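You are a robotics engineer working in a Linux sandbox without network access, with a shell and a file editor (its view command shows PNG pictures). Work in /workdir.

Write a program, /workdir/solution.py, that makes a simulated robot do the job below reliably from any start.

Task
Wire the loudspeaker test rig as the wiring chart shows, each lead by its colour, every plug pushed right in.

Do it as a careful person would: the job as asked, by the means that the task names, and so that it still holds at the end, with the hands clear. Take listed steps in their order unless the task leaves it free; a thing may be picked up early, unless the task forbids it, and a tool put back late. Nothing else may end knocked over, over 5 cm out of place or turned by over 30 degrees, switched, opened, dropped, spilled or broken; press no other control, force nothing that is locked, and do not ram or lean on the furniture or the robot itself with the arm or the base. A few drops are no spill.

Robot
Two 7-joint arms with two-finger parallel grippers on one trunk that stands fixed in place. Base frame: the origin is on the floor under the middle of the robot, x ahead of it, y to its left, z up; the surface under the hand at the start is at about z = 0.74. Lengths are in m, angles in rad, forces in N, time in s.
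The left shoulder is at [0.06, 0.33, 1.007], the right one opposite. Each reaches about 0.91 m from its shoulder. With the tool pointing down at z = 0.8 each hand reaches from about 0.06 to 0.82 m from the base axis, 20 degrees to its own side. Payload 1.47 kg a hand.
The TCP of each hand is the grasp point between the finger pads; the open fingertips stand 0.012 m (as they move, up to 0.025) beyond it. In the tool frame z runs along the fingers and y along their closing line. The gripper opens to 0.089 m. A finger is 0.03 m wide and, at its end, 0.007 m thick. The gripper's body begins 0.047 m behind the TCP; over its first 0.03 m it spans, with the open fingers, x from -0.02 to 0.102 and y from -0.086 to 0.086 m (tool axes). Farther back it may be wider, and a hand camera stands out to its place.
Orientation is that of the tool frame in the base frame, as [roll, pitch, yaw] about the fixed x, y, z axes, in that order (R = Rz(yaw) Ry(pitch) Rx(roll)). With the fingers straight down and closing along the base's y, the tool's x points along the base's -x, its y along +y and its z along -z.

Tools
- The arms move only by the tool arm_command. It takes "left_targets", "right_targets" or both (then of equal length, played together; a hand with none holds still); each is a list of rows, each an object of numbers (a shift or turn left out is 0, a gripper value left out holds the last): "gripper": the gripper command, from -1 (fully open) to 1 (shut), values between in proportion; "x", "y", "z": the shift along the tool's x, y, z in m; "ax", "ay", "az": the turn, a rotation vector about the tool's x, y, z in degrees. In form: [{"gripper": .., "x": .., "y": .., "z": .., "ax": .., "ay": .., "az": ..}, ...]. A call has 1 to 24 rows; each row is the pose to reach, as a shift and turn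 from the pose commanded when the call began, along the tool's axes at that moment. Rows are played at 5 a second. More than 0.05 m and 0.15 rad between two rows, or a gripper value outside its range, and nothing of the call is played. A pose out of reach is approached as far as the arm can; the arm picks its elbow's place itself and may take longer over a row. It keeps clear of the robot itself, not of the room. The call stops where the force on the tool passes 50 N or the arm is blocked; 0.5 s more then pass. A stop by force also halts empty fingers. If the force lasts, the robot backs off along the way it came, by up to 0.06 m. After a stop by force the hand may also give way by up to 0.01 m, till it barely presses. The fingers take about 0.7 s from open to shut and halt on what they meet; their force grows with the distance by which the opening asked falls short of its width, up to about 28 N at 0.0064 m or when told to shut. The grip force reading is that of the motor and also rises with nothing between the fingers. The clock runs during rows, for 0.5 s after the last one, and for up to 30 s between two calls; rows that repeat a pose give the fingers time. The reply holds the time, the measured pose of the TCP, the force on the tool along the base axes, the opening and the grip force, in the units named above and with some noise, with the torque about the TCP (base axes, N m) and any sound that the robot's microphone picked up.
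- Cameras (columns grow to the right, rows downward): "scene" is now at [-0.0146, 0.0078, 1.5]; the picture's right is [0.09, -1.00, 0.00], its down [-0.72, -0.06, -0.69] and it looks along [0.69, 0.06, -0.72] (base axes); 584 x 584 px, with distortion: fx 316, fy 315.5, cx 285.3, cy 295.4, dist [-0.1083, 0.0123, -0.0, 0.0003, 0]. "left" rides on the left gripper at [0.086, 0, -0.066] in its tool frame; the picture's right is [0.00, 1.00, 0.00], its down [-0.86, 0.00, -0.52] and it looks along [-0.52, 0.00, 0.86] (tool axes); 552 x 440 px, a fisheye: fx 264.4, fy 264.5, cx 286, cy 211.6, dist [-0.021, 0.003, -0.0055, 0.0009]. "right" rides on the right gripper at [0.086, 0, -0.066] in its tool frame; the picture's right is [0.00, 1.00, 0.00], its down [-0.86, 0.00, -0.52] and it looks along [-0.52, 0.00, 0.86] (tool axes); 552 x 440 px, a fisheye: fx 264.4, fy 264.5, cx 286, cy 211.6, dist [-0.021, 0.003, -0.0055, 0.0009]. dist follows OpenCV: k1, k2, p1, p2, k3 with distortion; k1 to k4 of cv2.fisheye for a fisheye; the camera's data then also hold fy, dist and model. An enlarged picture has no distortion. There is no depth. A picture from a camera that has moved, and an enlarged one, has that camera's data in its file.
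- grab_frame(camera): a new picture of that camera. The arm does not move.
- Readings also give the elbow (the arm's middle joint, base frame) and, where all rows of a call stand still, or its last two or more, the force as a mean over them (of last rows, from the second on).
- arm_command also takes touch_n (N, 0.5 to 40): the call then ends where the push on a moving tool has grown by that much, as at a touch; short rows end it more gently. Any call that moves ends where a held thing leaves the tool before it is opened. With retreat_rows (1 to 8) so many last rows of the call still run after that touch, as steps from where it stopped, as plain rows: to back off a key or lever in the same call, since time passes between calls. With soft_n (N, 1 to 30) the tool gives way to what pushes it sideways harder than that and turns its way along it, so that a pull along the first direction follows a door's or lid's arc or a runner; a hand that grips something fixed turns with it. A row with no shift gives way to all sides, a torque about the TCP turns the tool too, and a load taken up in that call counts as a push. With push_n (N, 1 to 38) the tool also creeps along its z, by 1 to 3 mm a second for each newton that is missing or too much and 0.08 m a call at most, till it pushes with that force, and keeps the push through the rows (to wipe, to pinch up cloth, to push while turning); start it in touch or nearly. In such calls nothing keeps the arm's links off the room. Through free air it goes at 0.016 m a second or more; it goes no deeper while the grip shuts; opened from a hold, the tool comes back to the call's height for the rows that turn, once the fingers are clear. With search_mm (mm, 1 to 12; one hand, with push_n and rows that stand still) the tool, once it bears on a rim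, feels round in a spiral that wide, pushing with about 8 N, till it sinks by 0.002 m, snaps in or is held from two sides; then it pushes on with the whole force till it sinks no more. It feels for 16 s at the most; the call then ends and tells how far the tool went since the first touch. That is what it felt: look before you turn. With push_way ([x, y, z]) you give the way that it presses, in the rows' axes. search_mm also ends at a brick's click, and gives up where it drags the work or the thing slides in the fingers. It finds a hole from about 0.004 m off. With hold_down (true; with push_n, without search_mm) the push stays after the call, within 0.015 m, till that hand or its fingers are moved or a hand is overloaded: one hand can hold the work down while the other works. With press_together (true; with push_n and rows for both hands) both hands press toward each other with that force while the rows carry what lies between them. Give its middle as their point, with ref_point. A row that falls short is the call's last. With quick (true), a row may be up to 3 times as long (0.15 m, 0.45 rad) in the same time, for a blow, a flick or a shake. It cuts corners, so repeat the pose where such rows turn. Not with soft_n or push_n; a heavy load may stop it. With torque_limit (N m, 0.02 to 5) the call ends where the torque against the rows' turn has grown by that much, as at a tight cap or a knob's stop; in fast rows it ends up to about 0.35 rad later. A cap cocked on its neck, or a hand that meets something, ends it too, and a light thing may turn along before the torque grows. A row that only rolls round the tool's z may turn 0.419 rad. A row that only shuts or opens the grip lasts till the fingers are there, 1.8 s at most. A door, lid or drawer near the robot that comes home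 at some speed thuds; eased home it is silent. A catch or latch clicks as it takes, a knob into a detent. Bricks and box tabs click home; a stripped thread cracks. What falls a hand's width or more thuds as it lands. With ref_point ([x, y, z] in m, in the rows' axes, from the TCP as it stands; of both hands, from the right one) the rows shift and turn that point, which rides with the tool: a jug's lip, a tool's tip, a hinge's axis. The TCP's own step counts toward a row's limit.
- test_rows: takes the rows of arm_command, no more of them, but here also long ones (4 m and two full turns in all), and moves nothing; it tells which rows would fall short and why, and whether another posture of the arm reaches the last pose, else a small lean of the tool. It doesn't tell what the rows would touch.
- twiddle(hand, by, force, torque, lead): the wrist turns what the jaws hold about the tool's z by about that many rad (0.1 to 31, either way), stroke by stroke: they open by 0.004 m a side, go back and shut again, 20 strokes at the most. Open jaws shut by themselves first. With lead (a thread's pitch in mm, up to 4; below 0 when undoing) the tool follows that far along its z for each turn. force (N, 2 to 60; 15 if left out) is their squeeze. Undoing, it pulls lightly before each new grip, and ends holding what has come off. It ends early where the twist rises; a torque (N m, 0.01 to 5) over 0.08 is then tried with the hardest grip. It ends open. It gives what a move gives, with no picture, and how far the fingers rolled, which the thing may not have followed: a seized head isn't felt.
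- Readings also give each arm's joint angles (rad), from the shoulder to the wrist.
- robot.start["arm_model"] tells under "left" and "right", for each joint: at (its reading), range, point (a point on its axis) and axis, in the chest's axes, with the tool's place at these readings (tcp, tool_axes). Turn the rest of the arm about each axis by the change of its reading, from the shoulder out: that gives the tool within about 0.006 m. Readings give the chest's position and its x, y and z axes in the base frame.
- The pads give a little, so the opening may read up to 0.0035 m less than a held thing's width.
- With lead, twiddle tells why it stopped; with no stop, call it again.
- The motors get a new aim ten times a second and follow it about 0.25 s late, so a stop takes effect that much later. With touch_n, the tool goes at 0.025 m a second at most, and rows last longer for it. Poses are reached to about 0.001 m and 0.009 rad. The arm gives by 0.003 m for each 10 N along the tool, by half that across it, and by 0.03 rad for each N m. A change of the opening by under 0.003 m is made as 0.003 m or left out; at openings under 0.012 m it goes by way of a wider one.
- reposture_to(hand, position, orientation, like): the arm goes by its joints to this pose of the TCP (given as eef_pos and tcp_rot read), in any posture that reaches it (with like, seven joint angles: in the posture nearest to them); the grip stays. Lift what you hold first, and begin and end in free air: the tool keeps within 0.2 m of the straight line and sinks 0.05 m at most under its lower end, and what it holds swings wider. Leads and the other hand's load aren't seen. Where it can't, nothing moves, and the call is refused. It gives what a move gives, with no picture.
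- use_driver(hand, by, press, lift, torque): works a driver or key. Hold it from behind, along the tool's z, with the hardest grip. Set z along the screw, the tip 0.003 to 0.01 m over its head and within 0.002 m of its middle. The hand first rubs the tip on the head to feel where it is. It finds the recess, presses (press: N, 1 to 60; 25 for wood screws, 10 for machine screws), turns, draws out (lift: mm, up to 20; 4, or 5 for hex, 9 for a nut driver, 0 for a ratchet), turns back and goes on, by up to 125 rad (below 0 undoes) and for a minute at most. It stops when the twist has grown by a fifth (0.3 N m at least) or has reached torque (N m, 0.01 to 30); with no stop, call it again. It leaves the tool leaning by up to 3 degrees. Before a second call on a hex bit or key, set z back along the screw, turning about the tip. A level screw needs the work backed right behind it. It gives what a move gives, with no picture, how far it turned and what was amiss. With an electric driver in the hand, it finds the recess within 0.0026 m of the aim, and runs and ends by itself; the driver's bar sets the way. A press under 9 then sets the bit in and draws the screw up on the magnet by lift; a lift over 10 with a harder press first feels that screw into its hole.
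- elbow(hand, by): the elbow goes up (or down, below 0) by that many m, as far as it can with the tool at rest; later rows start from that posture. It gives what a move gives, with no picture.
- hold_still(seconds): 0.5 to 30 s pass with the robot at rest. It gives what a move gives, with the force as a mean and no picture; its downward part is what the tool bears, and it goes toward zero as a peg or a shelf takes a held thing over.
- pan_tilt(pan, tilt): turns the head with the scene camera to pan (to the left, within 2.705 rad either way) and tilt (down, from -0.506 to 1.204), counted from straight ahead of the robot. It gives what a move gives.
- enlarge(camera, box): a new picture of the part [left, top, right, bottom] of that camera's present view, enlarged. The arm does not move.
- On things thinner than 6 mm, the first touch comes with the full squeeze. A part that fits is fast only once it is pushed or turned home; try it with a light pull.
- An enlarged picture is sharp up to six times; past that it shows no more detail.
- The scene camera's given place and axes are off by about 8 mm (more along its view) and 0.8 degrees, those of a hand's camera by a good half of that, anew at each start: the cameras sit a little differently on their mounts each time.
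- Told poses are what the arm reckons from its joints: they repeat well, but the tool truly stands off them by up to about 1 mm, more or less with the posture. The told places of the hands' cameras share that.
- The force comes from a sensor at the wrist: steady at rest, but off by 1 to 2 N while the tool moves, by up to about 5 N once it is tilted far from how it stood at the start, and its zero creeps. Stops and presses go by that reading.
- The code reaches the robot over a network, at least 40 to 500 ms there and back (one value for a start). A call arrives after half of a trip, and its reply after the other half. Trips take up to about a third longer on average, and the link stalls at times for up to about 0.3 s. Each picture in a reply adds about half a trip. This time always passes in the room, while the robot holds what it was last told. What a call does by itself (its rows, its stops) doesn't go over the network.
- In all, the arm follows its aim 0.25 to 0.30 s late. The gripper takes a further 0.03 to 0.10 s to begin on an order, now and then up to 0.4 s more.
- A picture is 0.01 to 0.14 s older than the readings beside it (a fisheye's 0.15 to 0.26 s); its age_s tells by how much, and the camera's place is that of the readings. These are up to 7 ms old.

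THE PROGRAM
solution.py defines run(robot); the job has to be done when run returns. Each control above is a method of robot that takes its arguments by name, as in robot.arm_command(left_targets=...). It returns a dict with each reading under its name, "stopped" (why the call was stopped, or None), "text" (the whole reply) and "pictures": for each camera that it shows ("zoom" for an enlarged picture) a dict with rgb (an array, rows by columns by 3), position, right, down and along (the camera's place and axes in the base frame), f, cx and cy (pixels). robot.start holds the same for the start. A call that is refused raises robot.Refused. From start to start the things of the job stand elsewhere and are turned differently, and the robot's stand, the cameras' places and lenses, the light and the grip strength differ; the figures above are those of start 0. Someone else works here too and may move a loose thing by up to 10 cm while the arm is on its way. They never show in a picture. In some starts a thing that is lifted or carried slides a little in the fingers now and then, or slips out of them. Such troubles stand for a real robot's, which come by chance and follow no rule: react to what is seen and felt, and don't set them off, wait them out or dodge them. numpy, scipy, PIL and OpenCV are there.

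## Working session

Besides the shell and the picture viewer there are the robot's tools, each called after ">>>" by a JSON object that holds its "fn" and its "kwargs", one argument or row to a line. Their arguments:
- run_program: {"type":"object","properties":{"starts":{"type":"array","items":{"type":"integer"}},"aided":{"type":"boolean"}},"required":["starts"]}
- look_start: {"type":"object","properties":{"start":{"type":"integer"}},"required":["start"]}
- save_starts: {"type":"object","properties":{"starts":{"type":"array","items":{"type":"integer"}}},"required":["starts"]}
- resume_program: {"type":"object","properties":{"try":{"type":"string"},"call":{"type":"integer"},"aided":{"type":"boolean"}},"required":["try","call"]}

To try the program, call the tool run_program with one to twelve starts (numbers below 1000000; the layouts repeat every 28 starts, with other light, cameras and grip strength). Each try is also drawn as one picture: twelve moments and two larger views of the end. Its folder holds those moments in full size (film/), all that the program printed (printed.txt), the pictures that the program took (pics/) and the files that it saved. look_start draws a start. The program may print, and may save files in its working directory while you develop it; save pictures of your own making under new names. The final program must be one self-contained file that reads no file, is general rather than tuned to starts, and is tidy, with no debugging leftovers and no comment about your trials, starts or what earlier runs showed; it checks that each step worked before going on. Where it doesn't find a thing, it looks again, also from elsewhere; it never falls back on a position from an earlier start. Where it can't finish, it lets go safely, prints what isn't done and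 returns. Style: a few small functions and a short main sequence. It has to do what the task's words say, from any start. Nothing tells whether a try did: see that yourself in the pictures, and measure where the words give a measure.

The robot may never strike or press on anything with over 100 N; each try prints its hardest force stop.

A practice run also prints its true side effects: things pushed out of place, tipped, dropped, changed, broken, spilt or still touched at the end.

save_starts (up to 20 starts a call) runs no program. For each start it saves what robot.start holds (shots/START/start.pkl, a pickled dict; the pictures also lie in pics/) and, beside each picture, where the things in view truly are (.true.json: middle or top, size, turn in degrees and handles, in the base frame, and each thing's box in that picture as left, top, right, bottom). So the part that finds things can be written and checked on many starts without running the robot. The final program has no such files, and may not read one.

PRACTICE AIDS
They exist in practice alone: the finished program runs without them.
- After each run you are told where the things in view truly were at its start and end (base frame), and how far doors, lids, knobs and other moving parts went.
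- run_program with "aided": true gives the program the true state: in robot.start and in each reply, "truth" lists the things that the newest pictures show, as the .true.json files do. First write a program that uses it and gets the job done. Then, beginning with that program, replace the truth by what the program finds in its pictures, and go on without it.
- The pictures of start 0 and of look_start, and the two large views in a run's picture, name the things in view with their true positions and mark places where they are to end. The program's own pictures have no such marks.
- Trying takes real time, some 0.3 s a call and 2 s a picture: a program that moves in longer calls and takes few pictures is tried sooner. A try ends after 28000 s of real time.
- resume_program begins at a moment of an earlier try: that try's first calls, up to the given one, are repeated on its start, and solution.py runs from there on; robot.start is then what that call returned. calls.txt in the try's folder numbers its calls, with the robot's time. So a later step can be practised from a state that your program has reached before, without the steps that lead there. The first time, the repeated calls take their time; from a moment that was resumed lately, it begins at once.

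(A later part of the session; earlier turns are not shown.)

>>> {"fn": "run_program", "kwargs": {
  "starts": [119,120,141,143,144,145,146,150,153,154,156,157],
  "aided": true
}}

```text
start 119: the program ran to its end; ended at 1013 s after 586 calls; force stops 0; side effects: none; picture: runs/058_start119/film.png
truly, at the start (base frame, m): green lead middle [0.596, 0.077, 0.743]; green plug middle [0.403, 0.068, 0.746], turned -97.0 degrees; green plug middle [0.788, 0.097, 0.746], turned 95.0 degrees; white lead middle [0.492, 0.086, 0.743]; white plug middle [0.301, 0.064, 0.746], turned -85.0 degrees; white plug middle [0.684, 0.107, 0.746], turned 97.0 degrees; red lead middle [0.547, 0.145, 0.743]; red plug middle [0.346, 0.145, 0.747], turned -93.0 degrees; red plug middle [0.748, 0.145, 0.747], turned 92.0 degrees; yellow lead middle [0.523, 0.175, 0.743]; yellow plug middle [0.33, 0.175, 0.746], turned 102.0 degrees; yellow plug middle [0.716, 0.175, 0.746], turned 95.0 degrees; blue lead middle [0.547, 0.205, 0.743]; blue plug middle [0.346, 0.205, 0.747], turned -94.0 degrees; blue plug middle [0.748, 0.205, 0.747], turned 93.0 degrees; purple lead middle [0.523, 0.235, 0.743]
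truly, at the end (base frame, m): green lead middle [0.433, -0.076, 0.869]; green plug middle [0.33, -0.033, 0.798], turned -127.0 degrees; green plug middle [0.528, -0.033, 0.798], turned 144.0 degrees; white lead middle [0.353, -0.078, 0.876]; white plug middle [0.296, -0.033, 0.798], turned -119.0 degrees; white plug middle [0.395, -0.033, 0.798], turned 119.0 degrees; red lead middle [0.693, -0.069, 0.886]; red plug middle [0.63, -0.033, 0.79], turned -78.0 degrees; red plug middle [0.763, -0.033, 0.79], turned 42.0 degrees; yellow lead middle [0.564, -0.047, 0.861]; yellow plug middle [0.429, -0.033, 0.798], turned -101.0 degrees; yellow plug middle [0.695, -0.033, 0.798], turned 111.0 degrees; blue lead middle [0.682, -0.056, 0.888]; blue plug middle [0.596, -0.033, 0.79], turned -92.0 degrees; blue plug middle [0.729, -0.033, 0.79], turned 136.0 degrees; purple lead middle [0.553, -0.036, 0.847]
All plugs are in.

start 120: the program ran to its end; ended at 835 s after 625 calls; force stops 0; side effects: none; picture: runs/058_start120/film.png
truly, at the start (base frame, m): green lead middle [0.473, 0.072, 0.743]; green plug middle [0.28, 0.062, 0.746], turned -90.0 degrees; green plug middle [0.665, 0.083, 0.746], turned 95.0 degrees; white lead middle [0.523, 0.114, 0.743]; white plug middle [0.33, 0.114, 0.746], turned 90.0 degrees; white plug middle [0.716, 0.115, 0.746], turned -91.0 degrees; red lead middle [0.538, 0.148, 0.743]; red plug middle [0.337, 0.15, 0.747], turned -92.0 degrees; red plug middle [0.739, 0.146, 0.747], turned 91.0 degrees; yellow lead middle [0.461, 0.186, 0.744]; yellow plug middle [0.268, 0.192, 0.746], turned 89.0 degrees; yellow plug middle [0.653, 0.173, 0.746], turned -94.0 degrees; blue lead middle [0.553, 0.185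, 0.743]; blue plug middle [0.367, 0.12, 0.751], turned -114.0 degrees; blue plug middle [0.751, 0.19, 0.747], turned 89.0 degrees; purple lead middle [0.455, 0.224, 0.743]
truly, at the end (base frame, m): green lead middle [0.429, -0.074, 0.864]; green plug middle [0.33, -0.033, 0.798], turned -120.0 degrees; green plug middle [0.528, -0.033, 0.798], turned 84.0 degrees; white lead middle [0.356, -0.073, 0.882]; white plug middle [0.296, -0.033, 0.798], turned -116.0 degrees; white plug middle [0.395, -0.033, 0.798], turned 124.0 degrees; red lead middle [0.708, -0.044, 0.849]; red plug middle [0.63, -0.033, 0.79], turned -89.0 degrees; red plug middle [0.763, -0.033, 0.79], turned 44.0 degrees; yellow lead middle [0.565, -0.05, 0.865]; yellow plug middle [0.429, -0.033, 0.798], turned -95.0 degrees; yellow plug middle [0.695, -0.033, 0.798], turned 140.0 degrees; blue lead middle [0.689, -0.061, 0.878]; blue plug middle [0.596, -0.033, 0.79], turned -98.0 degrees; blue plug middle [0.729, -0.033, 0.79], turned 142.0 degrees; purple lead middle [0.528, -0.055, 0.894]
All plugs are in.

start 141: the program ran to its end; ended at 882 s after 586 calls; force stops 0; side effects: none; picture: runs/058_start141/film.png
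truly, at the start (base frame, m): green lead middle [0.476, 0.083, 0.743]; green plug middle [0.284, 0.085, 0.746], turned -93.0 degrees; green plug middle [0.67, 0.083, 0.746], turned 92.0 degrees; white lead middle [0.551, 0.112, 0.743]; white plug middle [0.358, 0.115, 0.746], turned -94.0 degrees; white plug middle [0.744, 0.11, 0.746], turned 91.0 degrees; red lead middle [0.547, 0.145, 0.743]; red plug middle [0.346, 0.145, 0.747], turned -93.0 degrees; red plug middle [0.748, 0.146, 0.747], turned 92.0 degrees; yellow lead middle [0.523, 0.175, 0.743]; yellow plug middle [0.33, 0.175, 0.746], turned 102.0 degrees; yellow plug middle [0.716, 0.175, 0.746], turned 96.0 degrees; blue lead middle [0.554, 0.213, 0.743]; blue plug middle [0.353, 0.217, 0.747], turned -94.0 degrees; blue plug middle [0.755, 0.21, 0.747], turned 92.0 degrees; purple lead middle [0.456, 0.231, 0.743]
truly, at the end (base frame, m): green lead middle [0.421, -0.064, 0.879]; green plug middle [0.33, -0.033, 0.798], turned 179.0 degrees; green plug middle [0.528, -0.033, 0.798], turned 92.0 degrees; white lead middle [0.355, -0.073, 0.882]; white plug middle [0.296, -0.033, 0.798], turned -120.0 degrees; white plug middle [0.395, -0.033, 0.798], turned 131.0 degrees; red lead middle [0.693, -0.068, 0.888]; red plug middle [0.63, -0.033, 0.79], turned -76.0 degrees; red plug middle [0.763, -0.033, 0.79], turned 41.0 degrees; yellow lead middle [0.564, -0.048, 0.865]; yellow plug middle [0.429, -0.033, 0.798], turned -99.0 degrees; yellow plug middle [0.695, -0.033, 0.798], turned 113.0 degrees; blue lead middle [0.648, -0.065, 0.887]; blue plug middle [0.596, -0.033, 0.79], turned -147.0 degrees; blue plug middle [0.729, -0.033, 0.79], turned 107.0 degrees; purple lead middle [0.533, -0.057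, 0.89]
All plugs are in.

start 143: the program ran to its end; ended at 909 s after 574 calls; force stops 0; side effects: none; picture: runs/058_start143/film.png
truly, at the start (base frame, m): green lead middle [0.47, 0.12, 0.743]; green plug middle [0.277, 0.117, 0.746], turned -92.0 degrees; green plug middle [0.663, 0.125, 0.746], turned 93.0 degrees; white lead middle [0.521, 0.155, 0.743]; white plug middle [0.328, 0.147, 0.746], turned -90.0 degrees; white plug middle [0.714, 0.164, 0.746], turned 95.0 degrees; red lead middle [0.547, 0.195, 0.743]; red plug middle [0.346, 0.195, 0.747], turned -93.0 degrees; red plug middle [0.748, 0.195, 0.747], turned 92.0 degrees; yellow lead middle [0.523, 0.225, 0.743]; yellow plug middle [0.33, 0.225, 0.746], turned 102.0 degrees; yellow plug middle [0.716, 0.225, 0.746], turned 95.0 degrees; blue lead middle [0.547, 0.255, 0.743]; blue plug middle [0.346, 0.255, 0.747], turned -94.0 degrees; blue plug middle [0.748, 0.255, 0.747], turned 93.0 degrees; purple lead middle [0.527, 0.286, 0.743]
truly, at the end (base frame, m): green lead middle [0.433, -0.026, 0.868]; green plug middle [0.33, 0.017, 0.798], turned -122.0 degrees; green plug middle [0.528, 0.017, 0.798], turned 145.0 degrees; white lead middle [0.355, -0.021, 0.885]; white plug middle [0.296, 0.017, 0.798], turned -103.0 degrees; white plug middle [0.395, 0.017, 0.798], turned 121.0 degrees; red lead middle [0.698, -0.019, 0.886]; red plug middle [0.63, 0.017, 0.79], turned -77.0 degrees; red plug middle [0.763, 0.017, 0.79], turned 77.0 degrees; yellow lead middle [0.565, 0.004, 0.859]; yellow plug middle [0.429, 0.017, 0.798], turned -101.0 degrees; yellow plug middle [0.695, 0.017, 0.798], turned 113.0 degrees; blue lead middle [0.672, -0.008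, 0.893]; blue plug middle [0.596, 0.017, 0.79], turned -93.0 degrees; blue plug middle [0.729, 0.017, 0.79], turned 116.0 degrees; purple lead middle [0.553, 0.013, 0.847]
All plugs are in.

start 144: the program ran to its end; ended at 852 s after 571 calls; force stops 0; side effects: none; picture: runs/058_start144/film.png
truly, at the start (base frame, m): green lead middle [0.579, 0.124, 0.743]; green plug middle [0.387, 0.116, 0.746], turned -90.0 degrees; green plug middle [0.772, 0.133, 0.746], turned 95.0 degrees; white lead middle [0.523, 0.164, 0.743]; white plug middle [0.33, 0.165, 0.746], turned -93.0 degrees; white plug middle [0.716, 0.165, 0.746], turned 92.0 degrees; red lead middle [0.547, 0.195, 0.743]; red plug middle [0.346, 0.195, 0.747], turned -93.0 degrees; red plug middle [0.748, 0.195, 0.747], turned 92.0 degrees; yellow lead middle [0.523, 0.225, 0.743]; yellow plug middle [0.33, 0.225, 0.746], turned 102.0 degrees; yellow plug middle [0.716, 0.225, 0.746], turned 95.0 degrees; blue lead middle [0.547, 0.255, 0.743]; blue plug middle [0.346, 0.255, 0.747], turned -94.0 degrees; blue plug middle [0.748, 0.255, 0.747], turned 93.0 degrees; purple lead middle [0.523, 0.285, 0.743]
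truly, at the end (base frame, m): green lead middle [0.43, -0.03, 0.86]; green plug middle [0.33, 0.017, 0.798], turned -116.0 degrees; green plug middle [0.528, 0.017, 0.798], turned 100.0 degrees; white lead middle [0.357, -0.017, 0.888]; white plug middle [0.296, 0.017, 0.798], turned -100.0 degrees; white plug middle [0.395, 0.017, 0.798], turned 119.0 degrees; red lead middle [0.695, -0.026, 0.879]; red plug middle [0.63, 0.017, 0.79], turned -92.0 degrees; red plug middle [0.763, 0.017, 0.79], turned 40.0 degrees; yellow lead middle [0.563, -0.004, 0.861]; yellow plug middle [0.429, 0.017, 0.798], turned -99.0 degrees; yellow plug middle [0.695, 0.017, 0.798], turned 112.0 degrees; blue lead middle [0.682, -0.014, 0.884]; blue plug middle [0.596, 0.017, 0.79], turned -91.0 degrees; blue plug middle [0.729, 0.017, 0.79], turned 114.0 degrees; purple lead middle [0.547, -0.01, 0.875]
All plugs are in.

start 145: the program ran to its end; ended at 913 s after 669 calls; force stops 0; side effects: none; picture: runs/058_start145/film.png
truly, at the start (base frame, m): green lead middle [0.608, 0.08, 0.743]; green plug middle [0.415, 0.077, 0.746], turned -92.0 degrees; green plug middle [0.801, 0.085, 0.746], turned 93.0 degrees; white lead middle [0.475, 0.107, 0.743]; white plug middle [0.283, 0.1, 0.746], turned -90.0 degrees; white plug middle [0.668, 0.115, 0.746], turned 92.0 degrees; red lead middle [0.584, 0.143, 0.743]; red plug middle [0.383, 0.144, 0.747], turned -94.0 degrees; red plug middle [0.785, 0.142, 0.747], turned 92.0 degrees; yellow lead middle [0.523, 0.175, 0.743]; yellow plug middle [0.33, 0.175, 0.746], turned 102.0 degrees; yellow plug middle [0.716, 0.175, 0.746], turned 95.0 degrees; blue lead middle [0.547, 0.205, 0.743]; blue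 plug middle [0.346, 0.205, 0.747], turned -94.0 degrees; blue plug middle [0.748, 0.205, 0.747], turned 93.0 degrees; purple lead middle [0.523, 0.235, 0.743]
truly, at the end (base frame, m): green lead middle [0.423, -0.071, 0.871]; green plug middle [0.33, -0.033, 0.798], turned -126.0 degrees; green plug middle [0.528, -0.033, 0.798], turned 56.0 degrees; white lead middle [0.358, -0.083, 0.865]; white plug middle [0.296, -0.033, 0.798], turned -119.0 degrees; white plug middle [0.395, -0.033, 0.798], turned 123.0 degrees; red lead middle [0.664, -0.043, 0.82]; red plug middle [0.63, -0.033, 0.793], turned -101.0 degrees; red plug middle [0.763, -0.033, 0.79], turned -28.0 degrees; yellow lead middle [0.567, -0.045, 0.854]; yellow plug middle [0.429, -0.033, 0.798], turned -111.0 degrees; yellow plug middle [0.695, -0.033, 0.798], turned 111.0 degrees; blue lead middle [0.678, -0.059, 0.89]; blue plug middle [0.596, -0.033, 0.79], turned -91.0 degrees; blue plug middle [0.729, -0.033, 0.79], turned 135.0 degrees; purple lead middle [0.524, -0.067, 0.888]
Not done: no plug is right in at socket 9.

start 146: the program ran to its end; ended at 788 s after 582 calls; force stops 0; side effects: none; picture: runs/058_start146/film.png
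truly, at the start (base frame, m): green lead middle [0.582, 0.116, 0.743]; green plug middle [0.389, 0.117, 0.746], turned -93.0 degrees; green plug middle [0.775, 0.116, 0.746], turned 92.0 degrees; white lead middle [0.539, 0.151, 0.743]; white plug middle [0.346, 0.149, 0.746], turned -92.0 degrees; white plug middle [0.732, 0.154, 0.746], turned 93.0 degrees; red lead middle [0.521, 0.19, 0.743]; red plug middle [0.32, 0.188, 0.747], turned -92.0 degrees; red plug middle [0.722, 0.193, 0.747], turned 93.0 degrees; yellow lead middle [0.542, 0.224, 0.743]; yellow plug middle [0.349, 0.224, 0.746], turned 102.0 degrees; yellow plug middle [0.735, 0.225, 0.746], turned 96.0 degrees; blue lead middle [0.584, 0.271, 0.743]; blue plug middle [0.383, 0.263, 0.747], turned -92.0 degrees; blue plug middle [0.784, 0.282, 0.747], turned 95.0 degrees; purple lead middle [0.478, 0.291, 0.743]
truly, at the end (base frame, m): green lead middle [0.427, -0.022, 0.87]; green plug middle [0.33, 0.017, 0.798], turned -106.0 degrees; green plug middle [0.528, 0.017, 0.798], turned 71.0 degrees; white lead middle [0.355, -0.016, 0.889]; white plug middle [0.296, 0.017, 0.798], turned -103.0 degrees; white plug middle [0.395, 0.017, 0.798], turned 120.0 degrees; red lead middle [0.693, -0.019, 0.886]; red plug middle [0.63, 0.017, 0.79], turned -90.0 degrees; red plug middle [0.763, 0.017, 0.79], turned 47.0 degrees; yellow lead middle [0.563, 0.001, 0.866]; yellow plug middle [0.429, 0.017, 0.798], turned -99.0 degrees; yellow plug middle [0.695, 0.017, 0.798], turned 133.0 degrees; blue lead middle [0.646, -0.015, 0.886]; blue plug middle [0.596, 0.017, 0.79], turned -139.0 degrees; blue plug middle [0.729, 0.017, 0.79], turned 103.0 degrees; purple lead middle [0.531, -0.007, 0.891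]
All plugs are in.

start 150: the program ran to its end; ended at 835 s after 626 calls; force stops 0; side effects: none; picture: runs/058_start150/film.png
truly, at the start (base frame, m): green lead middle [0.525, 0.181, 0.743]; green plug middle [0.332, 0.186, 0.746], turned -94.0 degrees; green plug middle [0.718, 0.177, 0.746], turned 91.0 degrees; white lead middle [0.523, 0.214, 0.743]; white plug middle [0.33, 0.215, 0.746], turned -93.0 degrees; white plug middle [0.716, 0.215, 0.746], turned 92.0 degrees; red lead middle [0.547, 0.245, 0.743]; red plug middle [0.346, 0.245, 0.747], turned -93.0 degrees; red plug middle [0.748, 0.245, 0.747], turned 92.0 degrees; yellow lead middle [0.523, 0.275, 0.743]; yellow plug middle [0.33, 0.275, 0.746], turned 102.0 degrees; blue lead middle [0.547, 0.305, 0.743]; blue plug middle [0.346, 0.305, 0.747], turned -94.0 degrees; blue plug middle [0.748, 0.305, 0.747], turned 93.0 degrees; purple lead middle [0.543, 0.339, 0.743]; purple plug middle [0.35, 0.342, 0.746], turned 101.0 degrees
truly, at the end (base frame, m): green lead middle [0.422, 0.036, 0.881]; green plug middle [0.33, 0.067, 0.798], turned -145.0 degrees; green plug middle [0.528, 0.067, 0.798], turned 62.0 degrees; white lead middle [0.357, 0.036, 0.889]; white plug middle [0.296, 0.067, 0.798], turned -106.0 degrees; white plug middle [0.395, 0.067, 0.798], turned 135.0 degrees; red lead middle [0.696, 0.027, 0.882]; red plug middle [0.63, 0.067, 0.79], turned -91.0 degrees; red plug middle [0.763, 0.067, 0.79], turned 67.0 degrees; yellow lead middle [0.565, 0.052, 0.859]; yellow plug middle [0.429, 0.067, 0.798], turned -101.0 degrees; yellow plug middle [0.695, 0.067, 0.798], turned 114.0 degrees; blue lead middle [0.673, 0.038, 0.89]; blue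 plug middle [0.596, 0.067, 0.79], turned -92.0 degrees; blue plug middle [0.729, 0.067, 0.79], turned 115.0 degrees; purple lead middle [0.552, 0.062, 0.848]
All plugs are in.

start 153: the program ran to its end; ended at 991 s after 609 calls; force stops 0; side effects: none; picture: runs/058_start153/film.png
truly, at the start (base frame, m): green lead middle [0.535, 0.124, 0.743]; green plug middle [0.342, 0.135, 0.746], turned -96.0 degrees; green plug middle [0.727, 0.115, 0.746], turned 89.0 degrees; white lead middle [0.523, 0.164, 0.743]; white plug middle [0.33, 0.165, 0.746], turned -93.0 degrees; white plug middle [0.716, 0.165, 0.746], turned 92.0 degrees; red lead middle [0.547, 0.195, 0.743]; red plug middle [0.346, 0.195, 0.747], turned -93.0 degrees; red plug middle [0.748, 0.195, 0.747], turned 92.0 degrees; yellow lead middle [0.523, 0.225, 0.743]; yellow plug middle [0.33, 0.225, 0.746], turned 103.0 degrees; yellow plug middle [0.716, 0.225, 0.746], turned 97.0 degrees; blue lead middle [0.625, 0.29, 0.744]; blue plug middle [0.429, 0.248, 0.747], turned -83.0 degrees; blue plug middle [0.822, 0.323, 0.747], turned 91.0 degrees; purple lead middle [0.523, 0.284, 0.743]
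truly, at the end (base frame, m): green lead middle [0.423, -0.013, 0.882]; green plug middle [0.33, 0.017, 0.798], turned -162.0 degrees; green plug middle [0.528, 0.017, 0.798], turned 63.0 degrees; white lead middle [0.386, 0.009, 0.83]; white plug middle [0.296, 0.017, 0.798], turned 137.0 degrees; white plug middle [0.395, 0.017, 0.798], turned 77.0 degrees; red lead middle [0.696, -0.023, 0.882]; red plug middle [0.63, 0.017, 0.79], turned -91.0 degrees; red plug middle [0.763, 0.017, 0.79], turned 67.0 degrees; yellow lead middle [0.565, 0.003, 0.859]; yellow plug middle [0.429, 0.017, 0.798], turned -105.0 degrees; yellow plug middle [0.695, 0.017, 0.798], turned 113.0 degrees; blue lead middle [0.676, -0.01, 0.89]; blue plug middle [0.596, 0.017, 0.79], turned -99.0 degrees; blue plug middle [0.729, 0.017, 0.79], turned 133.0 degrees; purple lead middle [0.552, 0.013, 0.848]
All plugs are in.

start 154: the program ran to its end; ended at 918 s after 611 calls; force stops 0; side effects: none; picture: runs/058_start154/film.png
truly, at the start (base frame, m): green lead middle [0.478, 0.114, 0.743]; green plug middle [0.285, 0.113, 0.746], turned -92.0 degrees; green plug middle [0.671, 0.116, 0.746], turned 92.0 degrees; white lead middle [0.49, 0.15, 0.743]; white plug middle [0.297, 0.15, 0.746], turned -92.0 degrees; white plug middle [0.683, 0.152, 0.746], turned 92.0 degrees; red lead middle [0.564, 0.182, 0.743]; red plug middle [0.363, 0.188, 0.747], turned -95.0 degrees; red plug middle [0.764, 0.177, 0.747], turned 91.0 degrees; yellow lead middle [0.523, 0.225, 0.743]; yellow plug middle [0.33, 0.225, 0.746], turned 102.0 degrees; yellow plug middle [0.716, 0.225, 0.746], turned 96.0 degrees; blue lead middle [0.547, 0.255, 0.743]; blue plug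 middle [0.346, 0.255, 0.747], turned -94.0 degrees; blue plug middle [0.748, 0.255, 0.747], turned 93.0 degrees; purple lead middle [0.523, 0.285, 0.743]
truly, at the end (base frame, m): green lead middle [0.416, -0.016, 0.875]; green plug middle [0.33, 0.017, 0.798], turned 168.0 degrees; green plug middle [0.528, 0.017, 0.798], turned 92.0 degrees; white lead middle [0.345, 0.016, 0.825]; white plug middle [0.296, 0.017, 0.798], turned -121.0 degrees; white plug middle [0.395, 0.017, 0.798], turned 36.0 degrees; red lead middle [0.699, -0.018, 0.888]; red plug middle [0.63, 0.017, 0.79], turned -92.0 degrees; red plug middle [0.763, 0.017, 0.79], turned 75.0 degrees; yellow lead middle [0.566, 0.003, 0.86]; yellow plug middle [0.429, 0.017, 0.798], turned -102.0 degrees; yellow plug middle [0.695, 0.017, 0.798], turned 116.0 degrees; blue lead middle [0.673, -0.011, 0.891]; blue plug middle [0.596, 0.017, 0.79], turned -92.0 degrees; blue plug middle [0.729, 0.017, 0.79], turned 116.0 degrees; purple lead middle [0.553, 0.014, 0.847]
All plugs are in.

start 156: the program ran to its end; ended at 893 s after 586 calls; force stops 0; side effects: none; picture: runs/058_start156/film.png
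truly, at the start (base frame, m): green lead middle [0.548, 0.121, 0.743]; green plug middle [0.355, 0.128, 0.746], turned -94.0 degrees; green plug middle [0.741, 0.117, 0.746], turned 90.0 degrees; white lead middle [0.529, 0.16, 0.743]; white plug middle [0.336, 0.16, 0.746], turned -93.0 degrees; white plug middle [0.722, 0.16, 0.746], turned 92.0 degrees; red lead middle [0.547, 0.195, 0.743]; red plug middle [0.346, 0.195, 0.747], turned -93.0 degrees; red plug middle [0.748, 0.195, 0.747], turned 92.0 degrees; yellow lead middle [0.523, 0.225, 0.743]; yellow plug middle [0.33, 0.225, 0.746], turned 102.0 degrees; yellow plug middle [0.716, 0.225, 0.746], turned 95.0 degrees; blue lead middle [0.547, 0.255, 0.743]; blue plug middle [0.346, 0.255, 0.747], turned -94.0 degrees; blue plug middle [0.748, 0.255, 0.747], turned 93.0 degrees; purple lead middle [0.523, 0.285, 0.743]
truly, at the end (base frame, m): green lead middle [0.42, -0.02, 0.873]; green plug middle [0.33, 0.017, 0.798], turned -178.0 degrees; green plug middle [0.528, 0.017, 0.798], turned 96.0 degrees; white lead middle [0.356, -0.019, 0.887]; white plug middle [0.296, 0.017, 0.798], turned -109.0 degrees; white plug middle [0.395, 0.017, 0.798], turned 139.0 degrees; red lead middle [0.698, -0.021, 0.885]; red plug middle [0.63, 0.017, 0.79], turned -78.0 degrees; red plug middle [0.763, 0.017, 0.79], turned 78.0 degrees; yellow lead middle [0.564, -0.002, 0.861]; yellow plug middle [0.429, 0.017, 0.798], turned -106.0 degrees; yellow plug middle [0.695, 0.017, 0.798], turned 111.0 degrees; blue lead middle [0.673, -0.011, 0.891]; blue plug middle [0.596, 0.017, 0.79], turned -92.0 degrees; blue plug middle [0.729, 0.017, 0.79], turned 117.0 degrees; purple lead middle [0.553, 0.013, 0.848]
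All plugs are in.

start 157: the program ran to its end; ended at 797 s after 576 calls; force stops 0; side effects: none; picture: runs/058_start157/film.png
truly, at the start (base frame, m): green lead middle [0.498, 0.22, 0.743]; green plug middle [0.305, 0.226, 0.746], turned -94.0 degrees; green plug middle [0.691, 0.216, 0.746], turned 91.0 degrees; white lead middle [0.585, 0.256, 0.743]; white plug middle [0.392, 0.262, 0.746], turned -94.0 degrees; white plug middle [0.778, 0.253, 0.746], turned 91.0 degrees; red lead middle [0.555, 0.293, 0.743]; red plug middle [0.354, 0.296, 0.747], turned -94.0 degrees; red plug middle [0.756, 0.292, 0.747], turned 92.0 degrees; yellow lead middle [0.523, 0.325, 0.743]; yellow plug middle [0.33, 0.325, 0.746], turned 102.0 degrees; yellow plug middle [0.716, 0.325, 0.746], turned 95.0 degrees; blue lead middle [0.547, 0.355, 0.743]; blue plug middle [0.346, 0.355, 0.747], turned -94.0 degrees; blue plug middle [0.748, 0.355, 0.747], turned 93.0 degrees; purple lead middle [0.523, 0.385, 0.743]
truly, at the end (base frame, m): green lead middle [0.42, 0.087, 0.88]; green plug middle [0.33, 0.117, 0.798], turned 174.0 degrees; green plug middle [0.528, 0.117, 0.798], turned 92.0 degrees; white lead middle [0.356, 0.086, 0.889]; white plug middle [0.296, 0.117, 0.798], turned -119.0 degrees; white plug middle [0.395, 0.117, 0.798], turned 143.0 degrees; red lead middle [0.696, 0.073, 0.877]; red plug middle [0.63, 0.117, 0.79], turned -93.0 degrees; red plug middle [0.763, 0.117, 0.79], turned 64.0 degrees; yellow lead middle [0.564, 0.097, 0.863]; yellow plug middle [0.429, 0.117, 0.798], turned -102.0 degrees; yellow plug middle [0.695, 0.117, 0.798], turned 143.0 degrees; blue lead middle [0.696, 0.096, 0.873]; blue plug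 middle [0.596, 0.117, 0.79], turned -91.0 degrees; blue plug middle [0.729, 0.117, 0.79], turned 114.0 degrees; purple lead middle [0.553, 0.114, 0.849]
All plugs are in.
```

```bash
cd /workdir/dev; python3 sum.py 058_start145 | cut -c1-330; grep -n ">> red" ../runs/058_start145/log.txt | cut -c1-120
```

```text
== 058_start145

#28 green [105 109] s1 tow [-120 140 200]>[234 184] L0.68 h-179 d1 H-30 | a0.8 l12.6 r0.94 e2.3/8.9F SHT0.2/34.3 S-0.4/0.72 T0.0
#70 green [236 134] s5 tow [-13 0 100] L0.65 h22 d4 H-15 | a0.71 l8.8 r0.48 #82 NOTE sweep | a0.74 l10.7 r0.95 e7.0/12.9F R9 SHT-0.2/33.5 S-0.4/0.73 T0.0
#125 white [-25 133] s0 tow [-80 40 0]>[243 128] L0.68 h-178 d2 H-30 | a0.77 l8.8 r0.96 e4.5/13.0F SHT-0.0/32.7 S-0.2/0.62 T0.0
#168 white [250 140] s2 tow [-38 0 100] L0.67 h16 d1 H-15 | a0.73 l12.0 r0.9 e4.1/9.4F SHT-0.0/35.6 S0.4/0.64 T0.0
#210 red [81 177] s8 tow [-80 40 80]>[371 182] L0.71 h180 d0 H0 | a0.82 l11.9 r0.45 #223 NOTE sweep | a0.83 l11.6 r0.56 #231 NOTE sweep | a0.81 l11.6 r0.65 #237 NOTE sweep | a0.82 l11.9 r0.51 e5.2/19.2F SHF2.5/34.4 S2.8/0.77 T3.0 SHF2.1/37. S2.0/0.5 T3.0 SHF2.1/39.7 S2.2/0.67 T3.0 SHF1.9/40.8 S2.8/0.66 T3.0 #319 TROUBLE the red 
#324 red [385 183] s11 tow [0 0 100] L0.66 h57 d7 H15 | a0.8 l12.6 r0.96 e3.1/20.9F SHT-0.4/33.4 S-1.2/0.61 T0.0
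#377 yellow [21 207] s3>[349 170] L0.74 h-180 d0 H-15 | a0.78 l12.8 r0.92 e3.2/13.6T SHF-0.4/38.2 S-0.8/0.74 T0.0
#419 yellow [351 175] s9 tow [0 0 100] L0.66 h33 d-1 H15 | a0.75 l12.5 r0.93 e3.5/9.6F SHT-0.6/35.4 S-0.2/0.66 T0.0
#469 blue [45 239] s7 tow [40 0 0]>[442 223] L0.69 h-180 d0 H0 | a0.85 l11.9 r0.47 #481 NOTE sweep | a0.83 l11.9 r0.92 e3.6/19.2F SHT-0.4/33.5 S-0.2/0.76 T0.0
#525 blue [474 227] s10 roll009 tow [-69 0 100] L0.65 h78 d0 H15 DOWN1.2 | a0.79 l11.7 r0.94 e3.0/19.8F SHT-0.4/33.2 S-1.8/0.68 T0.0
#578 purple [21 267] s4>[343 211] L0.65 h180 d1 H-15 | a0.75 l12.6 r0.93 e3.0/12.8T SHF-0.2/34.9 S-0.4/0.62 T
#620 purple [338 218] s6 tow [-92 0 100] L0.62 h73 d0 H0 | a0.8 l13.1 r0.93 e4.4/10.0F SHT-0.3/34.7 S-0.8/0.5 T #661 END [0, 1, 2, 3, 4, 5, 6, 7, 9, 10, 11]
281:[316.3 #210 c54] >> red [ 81. 177.] socket 8   tow [-80.  40.  80.] trail [371. 182.]
408:[470.9 #324 c63] >> red [385. 183.] socket 11   tow [  0.   0. 100.] trail 
```

```bash
cd /workdir/dev; wc -l src/*; cat build.py; cat src/00_head* src/10_geometry* src/20_arm*
```

```text
   58 src/00_head.py
  103 src/10_geometry.py
  164 src/20_arm.py
  115 src/30_rig.py
  180 src/40_survey.py
  162 src/50_plugs.py
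  218 src/60_choose.py
  309 src/70_work.py
 1309 total
import sys,glob,re
final='final' in sys.argv
parts=[open(f).read() for f in sorted(glob.glob('/workdir/dev/src/*.py'))]
s='\n\n'.join(parts)
if final:
    s=''.join(l for l in s.splitlines(True) if '# DEV' not in l)
else:
    s=s.replace('\nUP, ',open('/workdir/dev/devhead.py').read()+'\nUP, ',1)
    for a in sys.argv[1:]:
        if a.endswith('.py'): s+='\n\n'+open('/workdir/dev/'+a).read()
open('/workdir/dev/sol.py' if 'lib' in sys.argv else '/workdir/solution.py','w').write(s)
"""Wire the loudspeaker test rig as its chart shows.

The rig is found in the first pictures, a hand's camera is calibrated on its
sockets and the chart is read.  Then, lead by lead, each plug is found, taken
by its barrel, stood upright over its socket, aimed by sight and pushed home.
"""
from collections import namedtuple
from contextlib import suppress
from itertools import product

import cv2
import numpy as np
from scipy.ndimage import map_coordinates
from scipy.optimize import least_squares
from scipy.spatial.transform import Rotation

UP, NEVER = np.array([0.0, 0.0, 1.0]), np.inf

# The rig, in its own frame: u along the row of sockets from the first one,
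# v toward the chart, w up from the lids.
SOCKET_U = np.array([0, 34, 99, 133, 167, 232, 266, 300, 334, 399, 433, 467]) / 1000
LIDS = [(-0.027, 0.061, (45, 80, 135)), (0.072, 0.194, (185, 180, 160)),
        (0.205, 0.361, (45, 45, 50)), (0.372, 0.494, (115, 130, 140))]
LID_FRONT, LID_BACK, RIG_HEIGHT = -0.041, 0.058, 0.046
TABLE_Z, WALL_V = 0.74, 0.50
CHART_AXES = np.array([[1, 0, 0], [0, 0.5, 0.866], [0, -0.866, 0.5]]).T
CHART_FOOT, CHART_SIZE = np.array([0.01, 0.30, -RIG_HEIGHT]), (0.42, 0.30)

# The plugs: metal pin, coloured barrel, black strain relief.
BARREL = 0.028
STIFF_END, LEASH = 0.09, 0.32  # a lead drags like a stiff end with a string on it
ARCH = 0.1  # a lead's second plug is lifted by so much more, so that the cord stands up clear of the sockets
Kind = namedtuple('Kind', 'rgb radius pin pin_radius')
Plug = namedtuple('Plug', 'front axis')  # the middle of the barrel's front, and the way the pin points
KINDS = {'green': Kind((30, 130, 60), 0.006, 0.014, 0.00175),
         'white': Kind((220, 220, 220), 0.006, 0.014, 0.00175),
         'yellow': Kind((210, 165, 25), 0.006, 0.014, 0.00175),
         'purple': Kind((115, 50, 160), 0.006, 0.014, 0.00175),
         'red': Kind((185, 35, 35), 0.007, 0.030, 0.0032),
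         'blue': Kind((30, 80, 185), 0.007, 0.030, 0.0032)}

# The hand, in the tool frame.
CAMERA_AT = np.array([0.086, 0.0, -0.066])
CAMERA_AXES = np.array([[0, 1, 0], [-0.8563, 0, -0.5165], [-0.5165, 0, 0.8563]]).T
FINGER_END, FINGER_HALF, FULL_GAP, CLEAR_GAP = 0.0245, 0.015, 0.089, 0.021
LEAN = np.radians(13)  # of the fingers over a plug's cord, so that the hand clears the lids with the plug upright
HAND_BALLS = np.array(
    [(0, side * y, z, r) for side in (-1, 1) for y, z, r in
     [(0.012, 0, 0.008), (0.018, -0.025, 0.015), (0.05, -0.05, 0.017), (0.022, -0.09, 0.037), (0.015, -0.125, 0.037)]]
    + [(0, 0, -0.18, 0.045), (0, 0, -0.25, 0.05), (0.086, 0, -0.066, 0.022)])


class Trouble(Exception):
    """A step did not work."""


class Hemmed(Trouble):
    """A plug cannot be taken properly where it lies."""
# ---------------------------------------------------------------- geometry

def unit(v):
    return v / np.maximum(np.linalg.norm(v, axis=-1, keepdims=True), 1e-12)


def level(heading):
    """The level unit vector at this heading."""
    return np.stack([np.cos(heading), np.sin(heading), np.zeros_like(heading)], -1)


def heading_of(v):
    return np.arctan2(v[..., 1], v[..., 0])


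def wrap(angle):
    return (angle + np.pi) % (2 * np.pi) - np.pi


def tool_axes(pose):
    """A pose is x, y, z, the heading of the camera's side, the fingers' tilt that way, and their roll to the left."""
    out, tilt, roll = level(pose[..., 3]), pose[..., 4:5], pose[..., 5:]
    up = np.cos(roll) * UP - np.sin(roll) * np.cross(UP, out)
    x = np.cos(tilt) * out + np.sin(tilt) * up
    z = np.sin(tilt) * out - np.cos(tilt) * up
    return np.stack([x, np.cross(z, x), z], -1)


def pose_with(point, at, heading, tilt, roll=0.0):
    """The pose that brings a point of the tool frame to a place."""
    pose = np.concatenate([at, np.stack(np.broadcast_arrays(heading, tilt, roll), -1)], -1)
    pose[..., :3] -= tool_axes(pose) @ point
    return pose


def shifted(pose, by):
    return pose + np.r_[by, 0, 0, 0]


def between(start, end, step, swing):
    """Poses on the straight way from `start` to `end`, no more than `step` metres and `swing` radians apart."""
    change = end - start
    size = max(np.linalg.norm(change[..., :3], axis=-1).max() / step,
               np.linalg.norm(change[..., 3:], axis=-1).max() / swing)
    return [start + t * change for t in np.linspace(0, 1, int(size) + 2)[1:]]


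def turn(vector):
    return Rotation.from_rotvec(vector).as_matrix()


def turn_of(matrix):
    return Rotation.from_matrix(matrix).as_rotvec()


def climb(score, start, spread, rounds=7, count=160):
    """Maximise `score`, which rates many rows of parameters at once."""
    random = np.random.default_rng(0)
    mean, cover = np.array(start, float), np.diag(np.square(spread))
    for _ in range(rounds):
        tries = random.multivariate_normal(mean, cover, count, method='cholesky')
        tries[0] = mean
        best = tries[np.argsort(-score(tries))[:count // 8]]
        mean, cover = best.mean(0), 0.8 * np.cov(best.T) + 0.2 * cover
    return mean, score(mean[None])[0]


def project(picture, points):
    """The pixels at which a picture shows these points."""
    d = points - picture['position']
    x, y, z = d @ picture['right'], d @ picture['down'], d @ picture['along']
    k, r = picture.get('dist'), np.hypot(x, y) + 1e-12
    if picture.get('model') == 'fisheye':
        t = np.arctan2(r, z)
        bent = t * np.polyval([k[3], k[2], k[1], k[0], 1], t * t)
    else:
        bent = r / np.maximum(z, 1e-6)
        if k is not None:
            bent = bent * np.polyval([k[4], k[1], k[0], 1], bent * bent)
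    return np.stack([picture['cx'] + picture['f'] * bent * x / r,
                     picture['cy'] + picture.get('fy', picture['f']) * bent * y / r], -1)


def within(picture, points, border=0):
    pixels, size = project(picture, points), np.array(picture['rgb'].shape[1::-1])
    return np.all((pixels > border) & (pixels < size - 1 - border), -1)


def sample(image, pixels):
    """Values of an image at a two-dimensional array of pixels; zero outside it."""
    return cv2.remap(image, np.clip(pixels, -9, 9999).astype(np.float32), None, cv2.INTER_LINEAR)


def plane(origin, across, along, first, second):
    """A grid of points: `first` steps along `across` by column, `second` along `along` by row."""
    return origin + first[None, :, None] * across + second[:, None, None] * along


def remount(picture, error):
    """The picture with its camera shifted and turned by `error`, in the camera's axes."""
    axes = np.column_stack([picture['right'], picture['down'], picture['along']])
    right, down, along = (axes @ turn(error[3:])).T
    return dict(picture, position=picture['position'] + axes @ error[:3], right=right, down=down, along=along)
# ---------------------------------------------------------------- arms

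class Chain:
    """An arm's kinematics, for many postures at once."""

    def __init__(self, start, side):
        model, chest = start['arm_model'][side], np.array(start['chest axes'])
        self.zero, self.limits = np.array(model['at']), np.array(model['range']).T
        self.points = np.array(model['point']) @ chest + start['chest position']
        self.axes = unit(np.array(model['axis']) @ chest)
        self.tcp = np.array(model['tcp']) @ chest + start['chest position']
        self.tool = (np.array(model['tool_axes']) @ chest).T
        self.cross = np.array([np.cross(np.eye(3), axis) for axis in self.axes])

    def forward(self, q):
        """The tool's place and axes, and each joint's point and axis."""
        angle = (q - self.zero)[..., None, None]
        turns = np.eye(3) + np.sin(angle) * self.cross + (1 - np.cos(angle)) * (self.cross @ self.cross)
        axes, shift, points, joints = np.eye(3), np.zeros((len(q), 3)), [], []
        for i in range(7):
            points.append(axes @ self.points[i] + shift)
            axes = axes @ turns[:, i]
            joints.append(axes @ self.axes[i])
            shift = points[i] - axes @ self.points[i]
        return axes @ self.tcp + shift, axes @ self.tool, np.stack(points, 1), np.stack(joints, 1)

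    def follow(self, q, poses, steps=3):
        """The postures at which the least joint motion from `q` reaches these poses, and by how much they miss."""
        wanted = tool_axes(poses)
        for step in range(steps + 1):
            tcp, tool, points, joints = self.forward(q)
            miss = np.hstack([poses[:, :3] - tcp, 0.3 * turn_of(wanted @ tool.swapaxes(1, 2))])
            if step < steps:
                rates = np.concatenate([np.cross(joints, tcp[:, None] - points), 0.3 * joints], 2)
                square = rates.swapaxes(1, 2) @ rates + 3e-4 * np.eye(6)
                change = (rates @ np.linalg.solve(square, miss[..., None]))[..., 0]
                change *= np.minimum(1, 0.4 / (np.abs(change).max(1, keepdims=True) + 1e-9))
                q = np.clip(q + change, *self.limits)
        return q, np.linalg.norm(miss, axis=1)

    def reach(self, poses, swings=0):
        """Postures for these poses, with the elbow swung to the side by so much, and by how much they miss."""
        hand, bearings = self.axes[0, 2].round(), heading_of(poses[:, :3] - self.points[0])
        q = np.tile([0, 0, 0, 1.9, 0, 1.2, 0], (len(poses), 1))
        q[:, 0], q[:, 2], q[:, 6] = hand * bearings + swings, -swings, wrap(hand * (bearings - poses[:, 3]))
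        return self.follow(q, poses, 16)

    def postures(self, pose):
        """Postures for a pose, with the elbow swung to several sides."""
        q, miss = self.reach(np.tile(pose, (9, 1)), np.linspace(-1.2, 1.2, 9))
        return q[miss < 0.001]

    def balls(self, q):
        """Centres and radii of balls that cover the arm and the hand, without the fingertips."""
        tcp, tool, points, joints = self.forward(q)
        elbow, wrist = points[:, 3], points[:, 5]
        bend = wrist + joints[:, 4] * np.sum((elbow - wrist) * joints[:, 4], 1, keepdims=True)
        links = [elbow + 0.065 * joints[:, 3], elbow - 0.065 * joints[:, 3], bend, (bend + wrist) / 2, wrist]
        hand = tcp[:, None] + HAND_BALLS[:, :3] @ tool.swapaxes(1, 2)
        return np.concatenate([np.stack(links, 1), hand], 1), np.r_[0.055, 0.055, 0.055, 0.06, 0.06, HAND_BALLS[:, 3]]


class Arm:
    """One arm with its hand and camera."""

    def __init__(self, robot, side):
        self.robot, self.side = robot, side
        self.chain = Chain(robot.start, side)
        self.reading = robot.start
        self.lens = robot.start['pictures'][side]
        self.mount_error, self.cast = np.zeros(6), np.ones(3)

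    def read(self, name):
        return np.array(self.reading[f'{self.side}_{name}'])

    @property
    def axes(self):
        return Rotation.from_euler('xyz', self.read('tcp_rot')).as_matrix()

    @property
    def pose(self):
        x, y, z = self.axes.T
        return np.r_[self.read('eef_pos'), heading_of(np.cross(UP, y)), np.arctan2(x[2], -z[2]), -np.arcsin(y[2])]

    def at(self, point):
        """Where a point of the tool frame is."""
        return self.read('eef_pos') + self.axes @ point

    def ask(self, control, **arguments):
        try:
            return getattr(self.robot, control)(**arguments)
        except self.robot.Refused as refusal:
            raise Trouble(str(refusal))

    def play(self, poses, gap=None, **options):
        """Run through these poses, one a row; tells whether the hand was stopped."""
        poses, tool = np.array(poses), self.axes
        steps = np.hstack([(poses[:, :3] - self.pose[:3]) @ tool, np.degrees(turn_of(tool.T @ tool_axes(poses)))])
        rows = [dict(zip(('x', 'y', 'z', 'ax', 'ay', 'az'), step)) for step in steps.tolist()]
        if gap is not None:
            rows[0]['gripper'] = float(1 - 2 * gap / FULL_GAP)
        self.reading = self.ask('arm_command', **{f'{self.side}_targets': rows}, **options)
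        return bool(self.reading['stopped'])

    def move(self, *way, gap=None, step=0.04):
        """Go straight from pose to pose and come to rest."""
        way = joined(self.pose, way)
        poses = [pose for leg in zip(way, way[1:]) for pose in between(*leg, step, 0.13)] + [way[-1]]
        for part in np.array_split(poses, (len(poses) + 21) // 22):
            q = self.read('joint angles')[None]  # DEV
            for pose in part: q = self.chain.follow(q, pose[None])[0]  # DEV
            stopped = self.play(part, gap)
            log('   move', self.side, len(part), 'off', ((self.pose - part[-1])[:3] * 1000).round(1), 'q', self.read('joint angles').round(2), 'elbow', self.read('elbow').round(2), 'unforeseen', np.abs(q[0] - self.read('joint angles')).max().round(2), 'near', NOW['near'](self))  # DEV
            if stopped or np.linalg.norm(self.pose[:3] - part[-1, :3]) > 0.015:
                raise Trouble(f'the {self.side} arm did not get there')
            gap = None

    def shift(self, by, **options):
        self.move(shifted(self.pose, by), **options)

    def feel(self, by, force, step=0.003):
        """Go by this much or until the hand is pushed back with `force`; tells whether it was."""
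        step = max(step, np.linalg.norm(by) / 23)
        return self.play(between(self.pose, shifted(self.pose, by), step, 1), touch_n=force)

    def nudge(self, by):
        """Ask for a small shift, whatever the hand is pressed against; tells whether the hand was stopped."""
        return self.play([shifted(self.pose, by)] * 2)

    def grip(self, gap):
        self.play([self.pose], gap)

    def swing(self, pose, posture):
        """Go by the joints to a pose, in the given posture."""
        self.reading = self.ask('reposture_to', hand=self.side, position=pose[:3].tolist(), like=posture.tolist(),
                                orientation=Rotation.from_matrix(tool_axes(pose)).as_euler('xyz').tolist())
        log('   swing', self.side, 'off', (self.pose - pose)[:3] * 1000, 'q', self.read('joint angles').round(2), 'dq', (self.read('joint angles') - posture).round(2), 'elbow', self.read('elbow').round(2))  # DEV
        if self.reading['stopped']:
            raise Trouble(f'the {self.side} arm was stopped')

    def camera(self):
        """The hand's camera as the robot would tell it."""
        right, down, along = (self.axes @ CAMERA_AXES).T
        return dict(self.lens, position=self.at(CAMERA_AT), right=right, down=down, along=along)

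    def snap(self, points, margin=12):
        """An enlarged picture of these points, as it comes."""
        pixels = project(remount(self.camera(), self.mount_error), np.asarray(points))
        size = np.array(self.lens['rgb'].shape[1::-1])
        half = np.clip(np.ptp(pixels, axis=0).max() / 2 + margin, 46, 200)
        middle = np.clip((pixels.min(0) + pixels.max(0)) / 2, half, size - half)
        box = np.r_[middle - half, middle + half].round().astype(int)
        return self.ask('enlarge', camera=self.side, box=box.tolist())['pictures']['zoom']

    def look(self, points, margin=12):
        """An enlarged picture of these points, with the camera's true place and its colour cast."""
        return dict(remount(self.snap(points, margin), self.mount_error), cast=self.cast)


def joined(start, way):
    """The way from `start` on, with headings that turn the short way round."""
    way = np.vstack([start, way])
    way[:, 3] = np.unwrap(way[:, 3])
    return way
```

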